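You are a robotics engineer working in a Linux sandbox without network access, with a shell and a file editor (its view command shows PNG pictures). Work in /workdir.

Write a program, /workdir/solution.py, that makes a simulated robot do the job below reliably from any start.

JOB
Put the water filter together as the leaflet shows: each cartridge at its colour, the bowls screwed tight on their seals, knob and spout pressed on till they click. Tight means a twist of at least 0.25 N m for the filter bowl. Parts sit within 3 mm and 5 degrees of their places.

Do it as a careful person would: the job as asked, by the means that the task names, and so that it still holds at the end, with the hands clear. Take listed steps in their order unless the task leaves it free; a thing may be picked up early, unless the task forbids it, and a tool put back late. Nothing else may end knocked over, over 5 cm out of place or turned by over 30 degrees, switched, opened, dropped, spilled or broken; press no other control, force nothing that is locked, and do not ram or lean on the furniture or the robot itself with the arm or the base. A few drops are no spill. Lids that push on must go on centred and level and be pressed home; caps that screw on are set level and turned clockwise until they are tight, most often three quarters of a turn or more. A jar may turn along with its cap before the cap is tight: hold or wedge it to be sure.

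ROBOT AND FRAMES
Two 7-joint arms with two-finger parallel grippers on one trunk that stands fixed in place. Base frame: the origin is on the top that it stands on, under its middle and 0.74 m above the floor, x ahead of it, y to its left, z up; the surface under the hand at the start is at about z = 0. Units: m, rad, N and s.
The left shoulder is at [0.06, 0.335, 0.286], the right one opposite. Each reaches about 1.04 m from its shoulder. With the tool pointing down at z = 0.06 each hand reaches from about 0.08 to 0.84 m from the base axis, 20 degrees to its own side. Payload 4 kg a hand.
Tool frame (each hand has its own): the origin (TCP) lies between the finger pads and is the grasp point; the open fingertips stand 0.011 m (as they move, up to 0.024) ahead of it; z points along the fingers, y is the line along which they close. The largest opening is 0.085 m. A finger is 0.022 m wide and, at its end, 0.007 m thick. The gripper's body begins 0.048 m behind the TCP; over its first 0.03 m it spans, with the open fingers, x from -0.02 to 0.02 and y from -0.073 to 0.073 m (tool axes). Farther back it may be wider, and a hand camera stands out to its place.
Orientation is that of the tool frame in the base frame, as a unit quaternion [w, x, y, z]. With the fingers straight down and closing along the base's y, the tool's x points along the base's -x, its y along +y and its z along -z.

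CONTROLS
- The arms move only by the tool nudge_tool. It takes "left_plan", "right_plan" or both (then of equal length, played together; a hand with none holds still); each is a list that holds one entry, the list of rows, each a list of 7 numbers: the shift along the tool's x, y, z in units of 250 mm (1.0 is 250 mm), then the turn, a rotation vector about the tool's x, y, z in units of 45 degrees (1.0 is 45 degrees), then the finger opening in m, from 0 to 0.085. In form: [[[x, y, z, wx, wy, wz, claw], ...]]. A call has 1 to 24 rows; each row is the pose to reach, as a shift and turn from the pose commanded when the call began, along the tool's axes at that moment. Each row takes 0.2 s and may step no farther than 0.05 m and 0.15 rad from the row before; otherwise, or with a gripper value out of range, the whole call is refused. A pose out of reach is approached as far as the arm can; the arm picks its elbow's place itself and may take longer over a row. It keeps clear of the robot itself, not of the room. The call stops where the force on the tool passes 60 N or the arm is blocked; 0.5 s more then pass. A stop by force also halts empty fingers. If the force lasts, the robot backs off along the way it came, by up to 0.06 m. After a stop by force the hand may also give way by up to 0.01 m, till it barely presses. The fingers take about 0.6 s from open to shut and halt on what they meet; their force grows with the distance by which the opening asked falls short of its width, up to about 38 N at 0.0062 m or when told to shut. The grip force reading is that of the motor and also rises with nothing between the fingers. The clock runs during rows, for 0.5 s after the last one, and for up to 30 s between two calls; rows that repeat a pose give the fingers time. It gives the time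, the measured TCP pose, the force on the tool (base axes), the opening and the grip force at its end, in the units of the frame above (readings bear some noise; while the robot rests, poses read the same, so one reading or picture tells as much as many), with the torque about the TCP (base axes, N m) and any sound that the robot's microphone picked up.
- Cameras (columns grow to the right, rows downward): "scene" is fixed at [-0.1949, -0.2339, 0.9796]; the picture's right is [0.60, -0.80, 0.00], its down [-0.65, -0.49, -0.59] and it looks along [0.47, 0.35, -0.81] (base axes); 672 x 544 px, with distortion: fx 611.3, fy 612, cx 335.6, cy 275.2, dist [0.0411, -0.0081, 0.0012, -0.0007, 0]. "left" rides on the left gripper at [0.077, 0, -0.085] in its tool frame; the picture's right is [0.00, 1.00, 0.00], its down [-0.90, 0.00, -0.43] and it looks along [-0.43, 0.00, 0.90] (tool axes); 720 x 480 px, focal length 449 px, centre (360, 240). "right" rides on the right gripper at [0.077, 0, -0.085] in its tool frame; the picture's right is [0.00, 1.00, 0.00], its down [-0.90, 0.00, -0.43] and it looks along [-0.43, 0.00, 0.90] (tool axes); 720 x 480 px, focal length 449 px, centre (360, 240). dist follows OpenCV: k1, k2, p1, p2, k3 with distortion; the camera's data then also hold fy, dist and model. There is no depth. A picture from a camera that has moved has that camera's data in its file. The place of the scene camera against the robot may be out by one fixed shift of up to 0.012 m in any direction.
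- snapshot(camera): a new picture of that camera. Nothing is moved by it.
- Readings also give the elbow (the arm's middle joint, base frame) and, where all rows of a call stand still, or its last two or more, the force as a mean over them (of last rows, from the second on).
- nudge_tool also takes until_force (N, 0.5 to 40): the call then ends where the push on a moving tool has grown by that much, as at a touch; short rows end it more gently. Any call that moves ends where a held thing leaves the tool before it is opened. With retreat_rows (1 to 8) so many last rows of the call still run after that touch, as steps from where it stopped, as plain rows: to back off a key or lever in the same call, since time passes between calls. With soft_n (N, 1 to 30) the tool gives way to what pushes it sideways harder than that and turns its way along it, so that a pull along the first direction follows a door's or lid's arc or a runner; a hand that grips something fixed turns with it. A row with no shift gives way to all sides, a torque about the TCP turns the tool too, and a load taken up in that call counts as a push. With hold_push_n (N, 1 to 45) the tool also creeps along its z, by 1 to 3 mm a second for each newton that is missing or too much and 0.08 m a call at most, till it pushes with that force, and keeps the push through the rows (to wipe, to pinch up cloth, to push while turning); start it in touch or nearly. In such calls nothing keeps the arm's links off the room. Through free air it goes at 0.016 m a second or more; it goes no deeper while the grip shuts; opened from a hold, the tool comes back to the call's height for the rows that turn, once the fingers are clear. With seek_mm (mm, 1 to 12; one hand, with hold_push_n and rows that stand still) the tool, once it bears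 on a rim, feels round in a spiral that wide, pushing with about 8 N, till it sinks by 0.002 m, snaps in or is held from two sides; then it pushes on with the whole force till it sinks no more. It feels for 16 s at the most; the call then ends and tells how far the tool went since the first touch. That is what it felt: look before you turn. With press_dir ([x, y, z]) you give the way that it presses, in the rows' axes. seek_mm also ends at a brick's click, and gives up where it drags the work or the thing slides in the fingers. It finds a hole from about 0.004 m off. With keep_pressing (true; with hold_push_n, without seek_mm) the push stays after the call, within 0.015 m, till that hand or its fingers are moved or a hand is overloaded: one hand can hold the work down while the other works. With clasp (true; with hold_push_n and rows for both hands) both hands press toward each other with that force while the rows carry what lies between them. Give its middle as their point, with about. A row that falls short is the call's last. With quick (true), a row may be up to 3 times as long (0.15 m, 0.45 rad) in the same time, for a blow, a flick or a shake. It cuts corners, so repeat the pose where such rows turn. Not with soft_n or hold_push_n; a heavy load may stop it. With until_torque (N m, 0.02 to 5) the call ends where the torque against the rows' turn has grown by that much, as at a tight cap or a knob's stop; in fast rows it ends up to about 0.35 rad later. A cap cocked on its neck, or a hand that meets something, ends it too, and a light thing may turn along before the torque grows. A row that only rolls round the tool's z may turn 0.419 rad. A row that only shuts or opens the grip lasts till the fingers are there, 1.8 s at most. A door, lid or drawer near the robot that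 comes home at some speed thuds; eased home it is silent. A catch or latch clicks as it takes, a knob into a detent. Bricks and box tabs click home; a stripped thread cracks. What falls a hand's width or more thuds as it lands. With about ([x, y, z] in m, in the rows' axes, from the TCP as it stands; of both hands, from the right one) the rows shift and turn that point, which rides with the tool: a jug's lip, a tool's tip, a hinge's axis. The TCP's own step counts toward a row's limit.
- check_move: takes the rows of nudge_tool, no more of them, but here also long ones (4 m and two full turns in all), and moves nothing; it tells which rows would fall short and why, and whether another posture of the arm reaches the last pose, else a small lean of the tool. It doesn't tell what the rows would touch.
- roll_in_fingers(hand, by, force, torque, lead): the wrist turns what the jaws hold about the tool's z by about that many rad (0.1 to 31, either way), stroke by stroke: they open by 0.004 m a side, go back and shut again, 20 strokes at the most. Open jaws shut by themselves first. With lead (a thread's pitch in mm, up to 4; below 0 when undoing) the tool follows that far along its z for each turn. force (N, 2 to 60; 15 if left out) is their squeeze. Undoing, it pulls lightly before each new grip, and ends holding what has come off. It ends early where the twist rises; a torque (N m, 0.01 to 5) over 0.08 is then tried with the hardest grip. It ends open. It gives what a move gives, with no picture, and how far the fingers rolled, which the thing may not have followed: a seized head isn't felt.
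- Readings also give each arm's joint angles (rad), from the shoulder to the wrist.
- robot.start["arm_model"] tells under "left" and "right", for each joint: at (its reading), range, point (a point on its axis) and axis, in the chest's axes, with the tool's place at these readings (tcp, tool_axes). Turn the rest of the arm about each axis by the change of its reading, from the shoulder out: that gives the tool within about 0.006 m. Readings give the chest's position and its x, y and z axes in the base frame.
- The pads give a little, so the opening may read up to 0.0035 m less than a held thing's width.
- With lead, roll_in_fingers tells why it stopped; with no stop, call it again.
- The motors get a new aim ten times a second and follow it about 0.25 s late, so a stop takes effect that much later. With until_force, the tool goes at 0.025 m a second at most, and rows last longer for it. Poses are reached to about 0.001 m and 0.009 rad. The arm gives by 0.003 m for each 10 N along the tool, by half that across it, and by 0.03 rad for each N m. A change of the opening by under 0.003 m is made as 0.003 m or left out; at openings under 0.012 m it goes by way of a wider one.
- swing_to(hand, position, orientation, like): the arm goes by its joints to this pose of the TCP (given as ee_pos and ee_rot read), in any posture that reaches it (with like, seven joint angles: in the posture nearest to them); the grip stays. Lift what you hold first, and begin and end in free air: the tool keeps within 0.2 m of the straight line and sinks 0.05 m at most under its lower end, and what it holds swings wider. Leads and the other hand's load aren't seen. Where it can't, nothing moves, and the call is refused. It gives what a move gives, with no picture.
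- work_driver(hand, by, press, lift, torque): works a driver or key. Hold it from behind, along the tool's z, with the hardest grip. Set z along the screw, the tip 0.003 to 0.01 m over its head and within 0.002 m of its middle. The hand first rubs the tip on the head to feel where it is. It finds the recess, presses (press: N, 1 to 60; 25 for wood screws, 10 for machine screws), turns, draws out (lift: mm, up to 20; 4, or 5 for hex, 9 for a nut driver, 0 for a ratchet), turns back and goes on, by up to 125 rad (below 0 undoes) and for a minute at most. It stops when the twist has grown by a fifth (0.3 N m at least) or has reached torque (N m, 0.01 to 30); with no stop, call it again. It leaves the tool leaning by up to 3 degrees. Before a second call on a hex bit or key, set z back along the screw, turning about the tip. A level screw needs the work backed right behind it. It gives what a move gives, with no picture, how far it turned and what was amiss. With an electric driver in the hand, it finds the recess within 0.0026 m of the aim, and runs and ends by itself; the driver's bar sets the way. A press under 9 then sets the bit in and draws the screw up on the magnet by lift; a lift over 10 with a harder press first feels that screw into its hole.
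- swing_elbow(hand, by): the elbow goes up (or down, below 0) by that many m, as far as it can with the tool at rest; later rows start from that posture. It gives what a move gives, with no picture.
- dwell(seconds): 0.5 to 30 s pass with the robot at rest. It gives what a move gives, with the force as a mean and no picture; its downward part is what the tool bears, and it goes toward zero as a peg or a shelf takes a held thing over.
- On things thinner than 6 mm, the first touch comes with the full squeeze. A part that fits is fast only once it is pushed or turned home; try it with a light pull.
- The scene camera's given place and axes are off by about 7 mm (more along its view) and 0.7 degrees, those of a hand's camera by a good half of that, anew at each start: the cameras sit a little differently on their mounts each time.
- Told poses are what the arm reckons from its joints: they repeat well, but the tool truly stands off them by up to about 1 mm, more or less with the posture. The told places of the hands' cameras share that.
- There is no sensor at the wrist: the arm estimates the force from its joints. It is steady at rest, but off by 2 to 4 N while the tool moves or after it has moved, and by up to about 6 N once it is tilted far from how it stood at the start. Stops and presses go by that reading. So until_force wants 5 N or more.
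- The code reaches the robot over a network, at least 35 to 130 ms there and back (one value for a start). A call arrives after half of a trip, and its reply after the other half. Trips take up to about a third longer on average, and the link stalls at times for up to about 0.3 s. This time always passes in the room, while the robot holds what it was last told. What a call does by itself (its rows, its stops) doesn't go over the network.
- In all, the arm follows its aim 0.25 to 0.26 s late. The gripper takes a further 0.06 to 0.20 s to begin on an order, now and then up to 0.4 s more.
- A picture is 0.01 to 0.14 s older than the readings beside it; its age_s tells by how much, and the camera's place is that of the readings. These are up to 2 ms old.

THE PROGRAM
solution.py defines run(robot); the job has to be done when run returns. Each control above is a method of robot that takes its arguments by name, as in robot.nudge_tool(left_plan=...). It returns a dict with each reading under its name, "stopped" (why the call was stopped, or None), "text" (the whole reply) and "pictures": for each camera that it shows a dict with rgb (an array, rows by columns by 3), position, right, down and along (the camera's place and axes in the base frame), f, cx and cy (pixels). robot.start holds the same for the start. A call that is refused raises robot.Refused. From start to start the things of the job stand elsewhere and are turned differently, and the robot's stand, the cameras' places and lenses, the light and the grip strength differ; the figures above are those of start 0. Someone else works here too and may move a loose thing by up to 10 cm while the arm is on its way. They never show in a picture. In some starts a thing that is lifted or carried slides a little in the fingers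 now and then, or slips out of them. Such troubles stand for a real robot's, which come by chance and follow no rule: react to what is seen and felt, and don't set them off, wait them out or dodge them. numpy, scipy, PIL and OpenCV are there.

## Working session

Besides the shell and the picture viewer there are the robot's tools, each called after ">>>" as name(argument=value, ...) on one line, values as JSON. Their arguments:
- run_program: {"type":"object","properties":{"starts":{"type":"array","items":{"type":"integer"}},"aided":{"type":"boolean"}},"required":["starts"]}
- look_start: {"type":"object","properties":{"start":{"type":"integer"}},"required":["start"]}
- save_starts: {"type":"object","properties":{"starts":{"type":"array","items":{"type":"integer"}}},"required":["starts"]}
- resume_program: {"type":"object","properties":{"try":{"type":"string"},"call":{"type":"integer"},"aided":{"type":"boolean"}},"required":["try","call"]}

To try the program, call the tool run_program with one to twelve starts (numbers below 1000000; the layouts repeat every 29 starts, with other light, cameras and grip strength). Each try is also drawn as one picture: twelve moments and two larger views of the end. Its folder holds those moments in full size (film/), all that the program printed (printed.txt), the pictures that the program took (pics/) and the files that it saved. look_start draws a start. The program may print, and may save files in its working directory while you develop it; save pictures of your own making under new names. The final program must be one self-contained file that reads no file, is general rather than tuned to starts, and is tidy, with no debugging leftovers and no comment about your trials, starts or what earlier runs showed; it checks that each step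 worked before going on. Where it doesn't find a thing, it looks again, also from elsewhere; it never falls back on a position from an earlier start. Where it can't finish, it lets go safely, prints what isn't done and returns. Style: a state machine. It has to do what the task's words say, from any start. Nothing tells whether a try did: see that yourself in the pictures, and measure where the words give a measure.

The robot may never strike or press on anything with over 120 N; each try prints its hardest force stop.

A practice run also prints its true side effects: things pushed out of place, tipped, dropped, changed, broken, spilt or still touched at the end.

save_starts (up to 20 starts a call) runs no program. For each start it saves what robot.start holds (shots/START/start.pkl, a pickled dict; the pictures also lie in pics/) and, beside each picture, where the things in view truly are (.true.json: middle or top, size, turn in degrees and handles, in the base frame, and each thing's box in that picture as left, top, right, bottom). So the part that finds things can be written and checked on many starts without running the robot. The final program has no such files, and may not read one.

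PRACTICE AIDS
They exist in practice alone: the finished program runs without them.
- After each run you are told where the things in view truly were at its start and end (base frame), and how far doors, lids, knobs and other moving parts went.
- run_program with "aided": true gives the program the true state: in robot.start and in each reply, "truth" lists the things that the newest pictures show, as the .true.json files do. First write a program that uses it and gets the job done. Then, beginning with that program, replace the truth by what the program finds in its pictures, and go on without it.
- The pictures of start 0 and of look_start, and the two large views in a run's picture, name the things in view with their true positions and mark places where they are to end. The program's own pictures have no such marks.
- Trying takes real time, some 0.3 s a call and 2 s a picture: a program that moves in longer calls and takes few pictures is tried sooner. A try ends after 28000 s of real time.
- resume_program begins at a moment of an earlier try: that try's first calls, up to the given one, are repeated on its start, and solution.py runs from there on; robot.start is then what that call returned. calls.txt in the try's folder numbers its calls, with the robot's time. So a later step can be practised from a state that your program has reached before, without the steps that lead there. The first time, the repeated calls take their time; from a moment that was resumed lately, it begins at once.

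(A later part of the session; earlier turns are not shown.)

```bash
cd /workdir; ls; wc -l src/*; cat dev/build.sh; free -m
```

```text
dev
pics
runs
shots
solution.py
src
start0
view
    12 src/00_head.py
   171 src/10_geometry.py
   395 src/20_arm.py
    88 src/30_views.py
   201 src/32_outlines.py
   139 src/40_things.py
   229 src/45_finding.py
   161 src/50_scene.py
   158 src/55_plans.py
   542 src/60_job.py
  2096 total
cd /workdir; if [ "$1" = final ]; then cat src/[0-9]*.py > solution.py; else cat src/[0-9]*.py dev/hooks.py $1 > solution.py; fi; python -c "import ast;ast.parse(open('solution.py').read())"; python -m pyflakes solution.py 2>/dev/null | head
               total        used        free      shared  buff/cache   available
Mem:            3984         346        3553          13         305        3637
Swap:              0           0           0
```

```bash
cd /workdir; cat src/00_head* src/10_geometry* src/30_views*
```

```text
"""Puts the water filter together: seals, cartridges, bowls, knob and spout, in the leaflet's order."""

import contextlib
import itertools
import math

import cv2
import numpy as np
from scipy.interpolate import CubicSpline
from scipy.ndimage import gaussian_filter1d
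from scipy.spatial.transform import Rotation

# ---------------------------------------------------------------- geometry
# Poses are 4 x 4 matrices. Every helper takes stacks of its arguments too.

UP = np.array([0.0, 0.0, 1.0])
DOWNWARD = np.diag([-1.0, 1.0, -1.0])
HANDS = ("left", "right")


class Setback(Exception):
    """A step did not work as planned; the job looks again and goes on."""


class Slip(Setback):
    """The held part has left the hand."""


def ramp(value, low, high):
    return np.clip((value - low) / (high - low), 0.0, 1.0)


def norm(v):
    return np.linalg.norm(v, axis=-1)


def unit(v):
    v = np.asarray(v, float)
    return v / np.maximum(norm(v), 1e-12)[..., None]


def wrap(angle):
    return (angle + np.pi) % (2 * np.pi) - np.pi


def turn(vector):
    vector = np.asarray(vector, float)
    flat = Rotation.from_rotvec(vector.reshape(-1, 3)).as_matrix()
    return flat.reshape(vector.shape[:-1] + (3, 3))


def turn_vector(matrix):
    flat = Rotation.from_matrix(matrix.reshape(-1, 3, 3)).as_rotvec()
    return flat.reshape(matrix.shape[:-2] + (3,))


def spin(angle):
    return turn(np.multiply.outer(angle, UP))


def lean(angle):
    return turn(np.multiply.outer(angle, [0.0, 1.0, 0.0]))


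def least_turn(a, b):
    """The smallest rotation vector that takes direction a to direction b."""
    cross = np.cross(a, b)
    angle = np.arctan2(norm(cross), np.sum(a * b, axis=-1))
    return unit(cross + [0.0, 1e-11, 0.0]) * angle[..., None]


def pose(position=(0.0, 0.0, 0.0), axes=np.eye(3)):
    position, axes = np.asarray(position, float), np.asarray(axes, float)
    shape = np.broadcast_shapes(position.shape[:-1], axes.shape[:-2])
    out = np.zeros(shape + (4, 4))
    out[..., :3, :3], out[..., :3, 3], out[..., 3, 3] = axes, position, 1.0
    return out


def along(position, direction):
    """A pose whose z axis points in the direction."""
    return pose(position, turn(least_turn(UP, unit(direction))))


def origin(frame):
    return frame[..., :3, 3]


def axis(frame, index=2):
    return frame[..., :3, index]


def heading(vector):
    return np.arctan2(vector[..., 1], vector[..., 0])


def slant(frame):
    """The angle between a frame's z axis and straight up."""
    return np.arccos(np.clip(frame[..., 2, 2], -1.0, 1.0))


def shifted(frame, shift):
    return pose(origin(frame) + shift, frame[..., :3, :3])


def raised(frame, height):
    return shifted(frame, np.multiply.outer(height, UP))


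def carry(frame, points):
    """Points given in a frame, in the frame's parent."""
    points = np.asarray(points, float)
    if points.ndim == 1:
        return frame[..., :3, :3] @ points + origin(frame)
    return points @ np.swapaxes(frame[..., :3, :3], -1, -2) + origin(frame)[..., None, :]


def inverse(frame):
    return np.linalg.inv(frame)


def between(a, b, share):
    """Poses on the straight way from a to b."""
    share = np.asarray(share, float)[..., None]
    twist = turn_vector(np.swapaxes(a[..., :3, :3], -1, -2) @ b[..., :3, :3])
    return pose(origin(a) + share * (origin(b) - origin(a)), a[..., :3, :3] @ turn(share * twist))


def apart(a, b):
    """The distance and the angle between two poses."""
    relative = inverse(a) @ b
    return norm(origin(relative)), norm(turn_vector(relative[..., :3, :3]))


class Rod:
    """A solid cylinder."""

    def __init__(self, a, b, radius):
        a, b = np.asarray(a, float), np.asarray(b, float)
        self.middle, self.axis, self.half, self.radius = (a + b) / 2, unit(b - a), norm(b - a) / 2, radius
        self.bound = math.hypot(self.half, radius)

    def distance(self, points):
        offset = points - self.middle
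        height = offset @ self.axis
        side = np.sqrt(np.maximum(np.einsum("...i,...i", offset, offset) - height ** 2, 0.0)) - self.radius
        end = np.abs(height) - self.half
        return np.hypot(np.maximum(side, 0.0), np.maximum(end, 0.0)) + np.minimum(np.maximum(side, end), 0.0)

    def corners(self):
        ring = self.radius * axis(spin(np.arange(16) * np.pi / 8), 0)
        return carry(along(self.middle, self.axis), np.vstack([ring - self.half * UP, ring + self.half * UP]))


class Block:
    """A solid box between two corners given in a frame."""

    def __init__(self, frame, low, high):
        low, high = np.asarray(low, float), np.asarray(high, float)
        self.middle, self.axes, self.half = carry(frame, (low + high) / 2), frame[:3, :3], (high - low) / 2
        self.bound = norm(self.half)

    def distance(self, points):
        over = np.abs((points - self.middle) @ self.axes) - self.half
        return norm(np.maximum(over, 0.0)) + np.minimum(over.max(axis=-1), 0.0)

    def corners(self):
        return self.middle + (np.array(list(itertools.product((-1, 1), repeat=3))) * self.half) @ self.axes.T


def clearance(centres, radii, solids, care=0.06):
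    """The least gap between sets of balls (..., n, 3) and the solids, counted up to care."""
    flat = centres.reshape(-1, 3)
    sizes = np.broadcast_to(radii, centres.shape[:-1]).ravel()
    gap = np.full(len(flat), care)
    square = np.einsum("ij,ij->i", flat, flat)
    for solid in solids:
        reach = solid.bound + care + sizes
        near = np.flatnonzero(square - 2 * flat @ solid.middle + solid.middle @ solid.middle < reach * reach)
        gap[near] = np.minimum(gap[near], solid.distance(flat[near]) - sizes[near])
    return gap.reshape(centres.shape[:-1]).min(axis=-1, initial=care)


# ---------------------------------------------------------------- pictures

def sample(image, pixels):
    """The picture's values at any stack of pixels; zero outside."""
    flat = np.clip(pixels.reshape(-1, 2), -9.0, 9999.0).astype(np.float32)
    grid = np.resize(flat, (len(flat) // 512 + 1, 512, 2))
    values = cv2.remap(image, grid, None, cv2.INTER_LINEAR)
    return values.reshape((-1,) + image.shape[2:])[:len(flat)].reshape(pixels.shape[:-1] + image.shape[2:])


def finger_hulls(opening):
    """Corner points, in the tool's frame, of the fingers and the links that carry them."""
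    tip, half = fingertip(opening), opening / 2
    pad = [(0.0115, half + out, tip - back) for out in (-0.001, 0.0085) for back in (-0.001, 0.04)]
    back = [(0.0135, half + out, tip - back) for out, back in ((0.0, 0.036), (0.009, 0.012), (0.024, 0.04), (0.0, 0.05))]
    link = [(0.02, half + 0.026, tip - 0.036), (0.02, half - 0.004, tip - 0.036), (0.02, 0.005, -0.062),
            (0.02, 0.075, -0.055)]
    return [np.array([(a * x, b * y, z) for x, y, z in hull for a in (-1, 1)])
            for hull in (pad, back, link) for b in (-1, 1)]


def colour_layers(rgb):
    """Brightness and greyness against the table's wood, and for each colour how far each pixel has it (0 to 1)."""
    red, green, blue = np.moveaxis(np.log(rgb), 2, 0)
    tints = np.dstack([red - blue, red + blue - 2 * green, (red + green + blue) / 3])
    wooden = (tints[::4, ::4, 0] > 0.38) & (np.abs(tints[::4, ::4, 1]) < 0.2)
    wood = np.median(tints[::4, ::4][wooden], axis=0) if wooden.sum() > 200 else np.float32([0.57, 0.0, 4.6])
    neutral = float(np.clip(wood[0] - 0.4, 0.1, 0.3))
    cold, purple, light = (wood[0] - tints[..., 0]) / (wood[0] - neutral), *np.moveaxis(tints[..., 1:] - wood[1:], 2, 0)
    pigment = (1 - cold) * np.exp(light)
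    layers = {"red": ramp(purple, 0.15, 0.45) * ramp(-cold, 0.0, 0.3),
              "green": ramp(-purple, 0.2, 0.6) * ramp(green - red, -0.05, 0.1)}
    layers["blue"] = ramp(blue - red + neutral, 0.22, 0.45) * (1 - layers["green"])
    plain = 1 - np.max(list(layers.values()), axis=0)
    layers["grey"] = plain * ramp(cold, 0.2, 0.55) * ramp(pigment, 0.6, 0.35)
    layers["bright"] = ramp(light, -1.2, 1.2)
    return light, cold, layers


class View:
    """One picture of a hand's camera."""

    def __init__(self, picture, arm):
        axes = Rotation.from_matrix(np.array([picture[key] for key in ("right", "down", "along")]).T).as_matrix()
        self.told, self.arm, self.tool, self.opening = pose(picture["position"], axes), arm, arm.tool, arm.width
        self.focal, self.centre = picture["f"], np.array([picture["cx"], picture["cy"]]) - 0.5
        self.robot = MAST + [arm.chain.pedestal()] + arm.other.chain.solids(arm.other.joints)
        self.rgb = cv2.GaussianBlur(picture["rgb"].astype(np.float32), (0, 0), 0.7)
        self.light, self.cold, self.layers = colour_layers(cv2.GaussianBlur(self.rgb, (0, 0), 0.7) + 6)

    @property
    def camera(self):
        return self.told @ self.arm.lens

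    def move(self, change):
        """Takes the view over into another measure of the room."""
        self.told, self.tool = change @ self.told, change @ self.tool

    def pixels(self, seen):
        """The pixels of points given in the camera's frame."""
        return seen[..., :2] / np.maximum(seen[..., 2:], 0.005) * self.focal + self.centre

    def project(self, points):
        return self.pixels(carry(inverse(self.camera), points))

    def at_height(self, pixels, height):
        """The points at that height that the pixels show."""
        rays = np.column_stack([(pixels - self.centre) / self.focal, np.ones(len(pixels))]) @ self.camera[:3, :3].T
        return origin(self.camera) + rays * (height - self.camera[2, 3]) / np.minimum(rays[:, 2:], -0.05)

    def clear(self, solids=()):
        """One where neither the robot nor any of the solids is in the picture, else zero."""
        mask = np.ones(self.light.shape, np.float32)
        hulls = [carry(self.tool, hull) for hull in finger_hulls(self.opening)]
        for hull in hulls + [solid.corners() for solid in self.robot + list(solids)]:
            seen = carry(inverse(self.camera), hull)
            front, behind = seen[seen[:, 2] > 0.01], seen[seen[:, 2] <= 0.01]
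            shares = (front[:, None, 2:] - 0.01) / (front[:, None, 2:] - behind[:, 2:])
            seen = np.vstack([front, (front[:, None] + shares * (behind - front[:, None])).reshape(-1, 3)])
            if len(seen):
                cv2.fillConvexPoly(mask, cv2.convexHull(np.clip(self.pixels(seen), -3e4, 3e4).astype(np.int32)), 0.0)
        return cv2.erode(mask, np.ones((7, 7), np.uint8), borderValue=0.0)

    def shows(self, points, margin):
        """Which of the points are in the picture with that much around them."""
        room = cv2.distanceTransform(self.clear().astype(np.uint8), cv2.DIST_L2, 3)
        return sample(room, self.project(points)) * norm(points - origin(self.camera)) > margin * self.focal
```

```bash
cd /workdir; cat src/20_arm*
```

```text
# ---------------------------------------------------------------- the arms

FULL_OPENING = 0.085
NO_LOAD = np.zeros((0, 4))
LINK_RADII = np.array([0.055] * 4 + [0.064] + [0.055] * 5)
WRIST_BACK = 0.3095
CAMERA_MOUNT = pose([0.0768, 0.0, -0.0845], lean(-math.asin(0.43)) @ spin(np.pi / 2))
MAST = [Rod([0, 0, 0], [0, 0, 0.05], 0.052), Block(pose(), [-0.12, -0.03, 0.0], [0.06, 0.03, 0.125]),
        Rod([0.0, 0, 0.11], [-0.15, 0, 0.7], 0.024), Block(pose(), [-0.19, -0.08, 0.68], [-0.03, 0.08, 0.93])]


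def fingertip(opening):
    """How far the fingertips stand ahead of the TCP."""
    side = max(opening / 2 - 0.0049, 0.0)
    return min(math.sqrt(0.0571 ** 2 - side ** 2) - 0.032, 0.024)


def hand_balls(opening):
    """Balls (x, y, z, radius) that fill the hand and the wrist; those of the fingertips come first."""
    tip, half = fingertip(opening), opening / 2
    pairs = [(x, half + 0.0035, tip - back, 0.0037) for x in (-0.008, 0.008) for back in (0.0037, 0.014)]
    pairs += [(x, half + 0.007, tip - 0.027, 0.007) for x in (-0.005, 0.005)]
    pairs += [(0.0, half + 0.013, tip - 0.045, 0.016), (0.0, 0.033 + opening / 4, -0.062, 0.021),
              (0.0, 0.018, -0.069, 0.021), (0.0, 0.04, -0.095, 0.024), (0.052, 0.022, -0.17, 0.03)]
    balls = [(x, sign * y, z, r) for x, y, z, r in pairs for sign in (-1, 1)]
    balls += [(0.085, 0.0, -0.1, 0.028), (0.0, 0.0, -0.115, 0.042)]
    balls += [(0.0, 0.0, -back, 0.048) for back in (0.155, 0.205, 0.255, WRIST_BACK)]
    return np.array(balls)


class Chain:
    """The kinematics of one arm, for many postures at once."""

    def __init__(self, model, chest):
        self.rest = np.array(model["at"])
        self.low, self.high = np.array(model["range"]).T
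        self.points = carry(chest, model["point"])
        self.axes = unit(np.array(model["axis"]) @ chest[:3, :3].T)
        self.tool = chest @ pose(model["tcp"], np.array(model["tool_axes"]).T)
        self.shoulder = np.append(self.points[0, :2], self.points[1, 2])
        self.cross = np.swapaxes(np.cross(self.axes[:, None], np.eye(3)), 1, 2)

    def forward(self, joints):
        """The tool's poses, and the joints' points and axes."""
        change = joints - self.rest
        sines, cosines = np.sin(change)[..., None, None], np.cos(change)[..., None, None]
        turns = np.eye(3) + sines * self.cross + (1 - cosines) * (self.cross @ self.cross)
        points, axes = np.empty((2, len(joints), 7, 3))
        rotation, shift = np.eye(3), np.zeros(3)
        for j in range(7):
            points[:, j], axes[:, j] = rotation @ self.points[j] + shift, rotation @ self.axes[j]
            rotation = rotation @ turns[:, j]
            shift = points[:, j] - rotation @ self.points[j]
        return pose(shift, rotation) @ self.tool, points, axes

    def step(self, joints, goals, damping, pull=None):
        """One least-motion step toward the goals, and the error before it."""
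        tool, points, axes = self.forward(joints)
        twist = turn_vector(goals[:, :3, :3] @ np.swapaxes(tool[:, :3, :3], 1, 2))
        error = np.concatenate([origin(goals) - origin(tool), 0.3 * twist], axis=1)
        moves = np.concatenate([np.cross(axes, origin(tool)[:, None] - points), 0.3 * axes], axis=2)
        free = np.zeros_like(joints) if pull is None else pull
        wanted = error - np.einsum("kj,kji->ki", free, moves)
        gram = np.swapaxes(moves, 1, 2) @ moves + damping ** 2 * np.eye(6)
        change = free + (moves @ np.linalg.solve(gram, wanted[..., None]))[..., 0]
        return joints + change / np.maximum(np.abs(change).max(axis=1, keepdims=True) / 0.5, 1.0), norm(error)

    def solve(self, goals):
        """Elbow-up postures for tool poses, and the room left to their joints (negative out of reach)."""
        wrist = origin(goals) - WRIST_BACK * axis(goals)
        joints = np.tile([0.0, 0.4, 0.0, 1.7, 0.0, 1.0, 0.0], (len(goals), 1))
        joints[:, 0] = heading(wrist - self.shoulder) * np.sign(self.axes[0, 2])
        for count in range(26):
            tool, _, axes = self.forward(joints)
            upright = turn(least_turn(axis(tool), axis(goals)))
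            roll = turn_vector(goals[:, :3, :3] @ np.swapaxes(upright @ tool[:, :3, :3], 1, 2))
            sense = np.sum(axes[:, 6] * axis(tool), axis=1)
            joints[:, 6] = wrap(joints[:, 6] + sense * np.sum(roll * axis(goals), axis=1))
            pull = -0.5 * joints * np.eye(7)[2] if count < 20 else None
            joints, error = self.step(joints, goals, 0.03 if count < 12 else 0.008, pull)
        return joints, np.where(error < 0.001, self.room(joints), -1.0)

    def follow(self, joints, paths):
        """The postures that the arm takes along paths (k, n, 4, 4), and how far it falls short."""
        joints = np.broadcast_to(joints, (len(paths), 7))
        postures, short = np.empty(paths.shape[:2] + (7,)), np.empty(paths.shape[:2])
        for i in range(paths.shape[1]):
            for _ in range(3):
                joints, short[:, i] = self.step(joints, paths[:, i], 0.004)
                if short[:, i].max() < 0.0015:
                    break
            postures[:, i] = joints
        return postures, short

    def room(self, joints):
        """How far, in rad, postures are from the nearest end of a joint or from a stretched arm."""
        ends = np.minimum(joints - self.low, self.high - joints).min(axis=-1)
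        return np.minimum(ends, (joints[..., 3] - 0.15) / 2)

    def link_balls(self, joints):
        """The centres of balls that fill the upper arm and the forearm."""
        points = self.forward(joints.reshape(-1, 7))[1]
        shares = np.linspace(0.25, 1.0, 5)[:, None]
        links = [points[:, a, None] + shares * (points[:, b, None] - points[:, a, None]) for a, b in ((1, 3), (3, 5))]
        return np.concatenate(links, axis=1).reshape(joints.shape[:-1] + (10, 3))

    def pedestal(self):
        return Rod(self.shoulder * [1, 1, 0], self.shoulder + 0.05 * UP, 0.052)

    def column(self):
        """The pedestal with the upper arm standing on it."""
        return Rod(self.shoulder * [1, 1, 0], self.shoulder + 0.48 * UP, 0.062)

    def solids(self, joints):
        tool, points, _ = (part[0] for part in self.forward(joints[None]))
        return [self.pedestal(), Rod(points[1], points[3] + 0.05 * unit(points[3] - points[1]), 0.058),
                Rod(points[3], points[5] + 0.04 * unit(points[5] - points[3]), 0.055),
                Rod(points[5], carry(tool, [0, 0, -0.15]), 0.05),
                Block(tool, [-0.04, -0.075, -0.2], [0.11, 0.075, 0.02])]

    def arcs(self, start, goal, long_roll, progress):
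        """Poses from start to goal whose wrist circles the shoulder, rolling the short or the long way."""
        wrists = [origin(end) - WRIST_BACK * axis(end) - self.shoulder for end in (start, goal)]
        bearings, radii = [heading(w) for w in wrists], [norm(w[:2]) for w in wrists]
        first, last = (spin(-bearing) @ end[:3, :3] for bearing, end in zip(bearings, (start, goal)))
        swing = least_turn(first[:, 2], last[:, 2])
        roll = turn_vector((turn(swing) @ first).T @ last)[2]
        roll -= long_roll * math.copysign(2 * np.pi, roll)
        bearing = bearings[0] + progress * wrap(bearings[1] - bearings[0])
        axes = spin(bearing) @ turn(np.multiply.outer(progress, swing)) @ first @ spin(progress * roll)
        radius = radii[0] + progress * (radii[1] - radii[0])
        places = self.shoulder + radius[..., None] * axis(spin(bearing), 0) + WRIST_BACK * axis(axes)
        places[..., 2] = start[2, 3] + progress * (goal[2, 3] - start[2, 3])
        return pose(places, axes)


class Arm:
    """One arm of the robot: its readings and its moves."""

    def __init__(self, rig, name):
        start = rig.reading
        self.rig, self.name = rig, name
        self.chain = Chain(start["arm_model"][name], pose(start["chest position"], np.array(start["chest axes"]).T))
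        self.opening = FULL_OPENING
        self.load = NO_LOAD
        self.lens = pose()
        self.parked = False

    def read(self, quantity):
        return np.array(self.rig.reading[f"{self.name}_{quantity}"], float)

    @property
    def tool(self):
        return pose(self.read("ee_pos"), Rotation.from_quat(np.roll(self.read("ee_rot"), -1)).as_matrix())

    @property
    def joints(self):
        return self.read("joint angles")

    @property
    def width(self):
        return float(self.read("grip_width"))

    @property
    def squeeze(self):
        return float(self.read("finger_force"))

    @property
    def other(self):
        return self.rig.arms[HANDS[1 - HANDS.index(self.name)]]

    def rows(self, poses):
        relative = inverse(self.tool) @ poses
        twists = turn_vector(relative[:, :3, :3])
        for i in range(1, len(twists)):
            around = twists[i] - 2 * np.pi * unit(twists[i])
            if norm(around - twists[i - 1]) < norm(twists[i] - twists[i - 1]):
                twists[i] = around
        table = np.column_stack([origin(relative) / 0.25, twists / (np.pi / 4), np.full(len(poses), self.opening)])
        return {f"{self.name}_plan": [table.tolist()]}

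    def command(self, control, **arguments):
        try:
            reply = getattr(self.rig.robot, control)(**arguments)
        except self.rig.robot.Refused as refusal:
            raise Setback(f"{control} was refused: {refusal}") from None
        if "left_ee_pos" in reply:
            self.rig.reading = reply
        self.rig.clicks += any(sound in str(reply.get("heard")) for sound in ("snap", "click"))
        if len(self.load) and "left the tool" in str(reply.get("stopped")):
            self.load = NO_LOAD
            raise Slip(f"the part slipped out of the {self.name} hand")
        return reply

    def snapshot(self):
        return View(self.command("snapshot", camera=self.name)["pictures"][self.name], self)

    def nudge(self, poses, **options):
        return self.command("nudge_tool", **self.rows(poses), **options)

    def grip(self, opening, rows=1):
        self.opening = float(np.clip(opening, 0.0, FULL_OPENING))
        return self.nudge(np.tile(self.tool, (rows, 1, 1)))

    def play(self, path, step=0.045, twist=0.135, **options):
        """Goes along a path in even rows; returns the reply of the last call."""
        path = np.concatenate([self.tool[None], path])
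        lengths, angles = apart(path[:-1], path[1:])
        clock = np.append(0.0, np.cumsum(np.maximum(np.maximum(lengths / step, angles / twist), 1e-6)))
        count = math.ceil(clock[-1])
        where = np.interp(np.arange(1, count + 1) * clock[-1] / count, clock, np.arange(len(path)))
        index = np.minimum(where.astype(int), len(path) - 2)
        poses = between(path[index], path[index + 1], where - index)
        for chunk in np.array_split(poses, math.ceil(count / 22)):
            reply = self.nudge(chunk, **options)
            if reply["stopped"] or "out of reach" in reply["text"]:
                break
        return reply

    def slide(self, goal, step=0.03, **options):
        return self.play(goal[None], step, 0.1, **options)

    def glide(self, goal):
        """Goes straight to a pose in free air, unless it is there."""
        distance, angle = apart(self.tool, goal)
        if distance > 0.003 or angle > 0.015:
            self.arrive(self.slide(goal, 0.04), goal, 0.012)

    def settle(self, goal):
        """Goes straight to a pose and takes up what is left over."""
        for _ in range(3):
            self.arrive(self.slide(goal), goal, 0.012)
            distance, angle = apart(self.tool, goal)
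            if distance < 0.0006 and angle < 0.006:
                break

    def feel(self, goal, force=6):
        """Goes slowly toward a pose until it touches something; returns how far short of the pose it ends."""
        reply = self.slide(goal, 0.004, until_force=force)
        if not reply["stopped"]:
            self.arrive(reply, goal)
        return float(apart(self.tool, goal)[0])

    def arrive(self, reply, goal, slack=0.006):
        if reply["stopped"]:
            raise Setback(f"the {self.name} hand was stopped: {reply['stopped']}")
        distance, angle = apart(self.tool, goal)
        if distance > slack or angle > 0.03 + 3 * slack:
            raise Setback(f"the {self.name} hand fell short by {distance:.3f} m and {angle:.2f} rad")

    def neighbours(self):
        """The mast, and the room that the other arm takes when it is parked."""
        other = self.other
        return MAST + (other.chain.solids(other.joints) if other.parked else [other.chain.column()])

    def hand_gap(self, tools, solids, opening=None, load=None):
        """The gap that the hand and its load keep to the solids and to the rest of the robot."""
        balls = np.vstack([hand_balls(self.opening if opening is None else opening),
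                           self.load if load is None else load])
        return clearance(carry(tools, balls[:, :3]), balls[:, 3], solids + self.neighbours() + [self.chain.pedestal()])

    def link_gap(self, postures, solids):
        return clearance(self.chain.link_balls(postures), LINK_RADII, solids + self.neighbours())

    def passable(self, path):
        """Whether the robot itself expects to get along the path."""
        picks = np.unique(np.linspace(0, len(path) - 1, 22).round().astype(int))
        return "fall short" not in self.command("check_move", **self.rows(path[picks]))["text"]

    def feasible(self, joints, paths, solids):
        """The postures along paths (k, n, 4, 4) from a posture, and which of them the arm can take."""
        postures, short = self.chain.follow(joints, paths)
        good = (short < 0.002) & (self.chain.room(postures) > min(0.04, np.min(self.chain.room(joints)) - 0.02))
        good &= self.link_gap(postures, solids) > min(0.005, np.min(self.link_gap(joints, solids)) - 0.002)
        good[:, 1:] &= np.abs(np.diff(postures, axis=1)).max(axis=2) < 0.6
        return postures, good

    def routes(self, start, joints, goal, solids):
        """Yields clear paths of the tool from start to goal with their last postures, the lowest first."""
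        clock = np.linspace(0.0, 1.0, 36)
        hump = np.clip(np.minimum(clock, 1 - clock) / 0.2, 0.0, 1.0)
        progress = np.array([np.clip((clock - a) / (1 - a - b), 0.0, 1.0)
                             for a, b in ((0, 0), (0.2, 0), (0, 0.2), (0.2, 0.2))])
        flat = np.concatenate([self.chain.arcs(start, goal, long_roll, progress) for long_roll in (0, 1)])
        ends = self.hand_gap(np.stack([start, goal]), solids) - 0.002
        away = [norm(origin(flat) - origin(end)) for end in (start, goal)]
        for climb in (0.0, 0.03, 0.06, 0.1, 0.15, 0.21, 0.28, 0.36):
            rise = hump * np.maximum(min(start[2, 3], goal[2, 3]) + climb - flat[..., 2, 3], 0.0)
            if climb and not rise.any():
                continue
            paths = raised(flat, rise)
            needed = np.minimum(0.022, np.minimum(*(end + 0.15 * np.maximum(far, rise - 0.08)
                                                    for end, far in zip(ends, away))))
            paths = paths[(self.hand_gap(paths, solids) >= needed).all(axis=1)]
            if len(paths):
                postures, good = self.feasible(joints, paths, solids)
                effort = np.abs(np.diff(postures, axis=1)).sum(axis=(1, 2))
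                for k in sorted(np.flatnonzero(good.all(axis=1)), key=lambda k: effort[k])[:2]:
                    yield paths[k], postures[k, -1]

    def exits(self, tool, joints, solids):
        """Straight ways from a pose out into free air: the poses and postures at their ends, and their costs."""
        inward = unit((self.chain.shoulder - origin(tool)) * [1, 1, 0])
        ways = unit([UP, -axis(tool), UP - 0.9 * axis(tool), UP + inward, UP - inward])
        lengths = np.array([0.0, 0.02, 0.04, 0.07, 0.1, 0.14, 0.18, 0.23, 0.28])
        tools = shifted(tool, ways[:, None] * lengths[:, None])
        postures, good = self.feasible(joints, tools, solids)
        gaps = self.hand_gap(tools, solids)
        good = np.logical_and.accumulate(good & (gaps > min(gaps[0, 0], 0.01) - 0.002), axis=1) & (gaps > 0.03)
        good[1:, 0] = False
        return tools[good], postures[good], (lengths + 0.05 * np.arange(len(ways))[:, None])[good]

    def swing_way(self, start, joints, goal, solids):
        """A clear swing of the joints: the pose at which it begins, its postures and the pose at its end; or None."""
        upright, room = self.chain.solve(goal[None])
        outs, firsts, out_costs = self.exits(start, joints, solids)
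        ins, lasts, in_costs = self.exits(goal, upright[0], solids)
        pairs, chance = np.argsort(out_costs[:, None] + in_costs, axis=None), np.random.default_rng(0)
        for number, detour in enumerate((0.0, 0.0, 0.15, 0.3, 0.3, 0.5, 0.5) if room[0] > 0 and len(pairs) else ()):
            i, j = divmod(pairs[np.sort(chance.integers(len(pairs), size=30))] if number else pairs[:20], len(ins))
            vias = (firsts[i] + lasts[j]) / 2 + detour * chance.normal(size=(len(i), 7))
            postures = np.hstack([np.linspace(a, b, 16, axis=1) for a, b in ((firsts[i], vias), (vias, lasts[j]))])
            tools = self.chain.forward(postures.reshape(-1, 7))[0].reshape(len(i), -1, 4, 4)
            clear = (self.hand_gap(tools, solids) > 0.028) & (self.link_gap(postures, solids) > 0.012)
            for k in np.flatnonzero(clear.all(axis=1) & (self.chain.room(vias) > 0.05)):
                return outs[i[k]], [vias[k], lasts[j[k]]][not detour:], ins[j[k]]
        return None

    def has_way(self, start, goal, solids):
        """Whether the arm, standing upright at start, would get to the goal."""
        joints = self.chain.solve(start[None])[0][0]
        return bool(self.swing_way(start, joints, goal, solids) or next(self.routes(start, joints, goal, solids), None))

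    def swing(self, posture):
        """Goes by the joints, in legs short enough to keep to the even way between the two postures."""
        legs = np.linspace(self.joints, posture, math.ceil(np.abs(posture - self.joints)[:6].max()) + 1)[1:]
        for joints, tool in zip(legs, self.chain.forward(legs)[0]):
            turning = np.roll(Rotation.from_matrix(tool[:3, :3]).as_quat(), 1)
            self.arrive(self.command("swing_to", hand=self.name, position=origin(tool).tolist(),
                                     orientation=turning.tolist(), like=joints.tolist()), tool, 0.02)

    def travel(self, goal, solids):
        """Takes the hand to a pose through free air; False if there is no way.

        Along a path of the tool the arm drifts from its upright posture; where it would go too far, it swings instead.
        """
        solids = solids + self.other.chain.solids(self.other.joints)
        routes = list(itertools.islice(self.routes(self.tool, self.joints, goal, solids), 2))
        upright, room = (item[0] for item in self.chain.solve(goal[None]))
        for strict in (True, False):
            for path, posture in routes:
                drifted = abs(posture[2]) > 0.7 or abs(posture[4] - upright[4]) > 1.3
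                cramped = self.chain.room(posture) < min(room, 0.3) - 0.08
                if not (strict and (drifted or cramped)) and self.passable(path):
                    self.parked = False
                    self.arrive(self.play(path), goal, 0.04)
                    self.glide(goal)
                    return True
            if strict and (way := self.swing_way(self.tool, self.joints, goal, solids)):
                self.parked = False
                self.glide(way[0])
                for posture in way[1]:
                    self.swing(posture)
                self.glide(way[2])
                self.glide(goal)
                return True
        return False

    def strain(self, tools, solids, opening, load=NO_LOAD, margin=0.002):
        """The cost of holding each row of poses (k, n, 4, 4), endless where it can't be done, and the first postures."""
        cost, postures = np.full(len(tools), np.inf), np.zeros((len(tools), 7))
        wrists = norm(origin(tools) - WRIST_BACK * axis(tools) - self.chain.shoulder)
        able = np.flatnonzero(((wrists > 0.24) & (wrists < 0.74)).all(axis=1))
        gap = self.hand_gap(tools[able], solids, opening, load).min(axis=1)
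        able, gap = able[gap > margin], gap[gap > margin]
        if len(able):
            joints, room = self.chain.solve(tools[able, 0])
            rest, short = self.chain.follow(joints, tools[able])
            room = np.minimum(room, np.where(short.max(axis=1) < 0.002, self.chain.room(rest).min(axis=1), -1.0))
            links = self.link_gap(rest, solids).min(axis=1)
            price = 3 * ramp(gap, 0.016, 0.0) + 2 * ramp(room, 0.35, 0.0) + ramp(links, 0.04, 0.0)
            price += self.rig.whim * self.rig.chance.random(len(able))
            cost[able], postures[able] = np.where((room > 0.045) & (links > 0.008), price, np.inf), joints
        return cost, postures


class Rig:
    """The robot with its latest reading. Whim blurs the costs of poses, so that a second try goes another way."""

    def __init__(self, robot):
        self.robot, self.reading, self.clicks = robot, robot.start, 0
        self.whim, self.chance = 0.0, np.random.default_rng(0)
        self.arms = {name: Arm(self, name) for name in HANDS}
```

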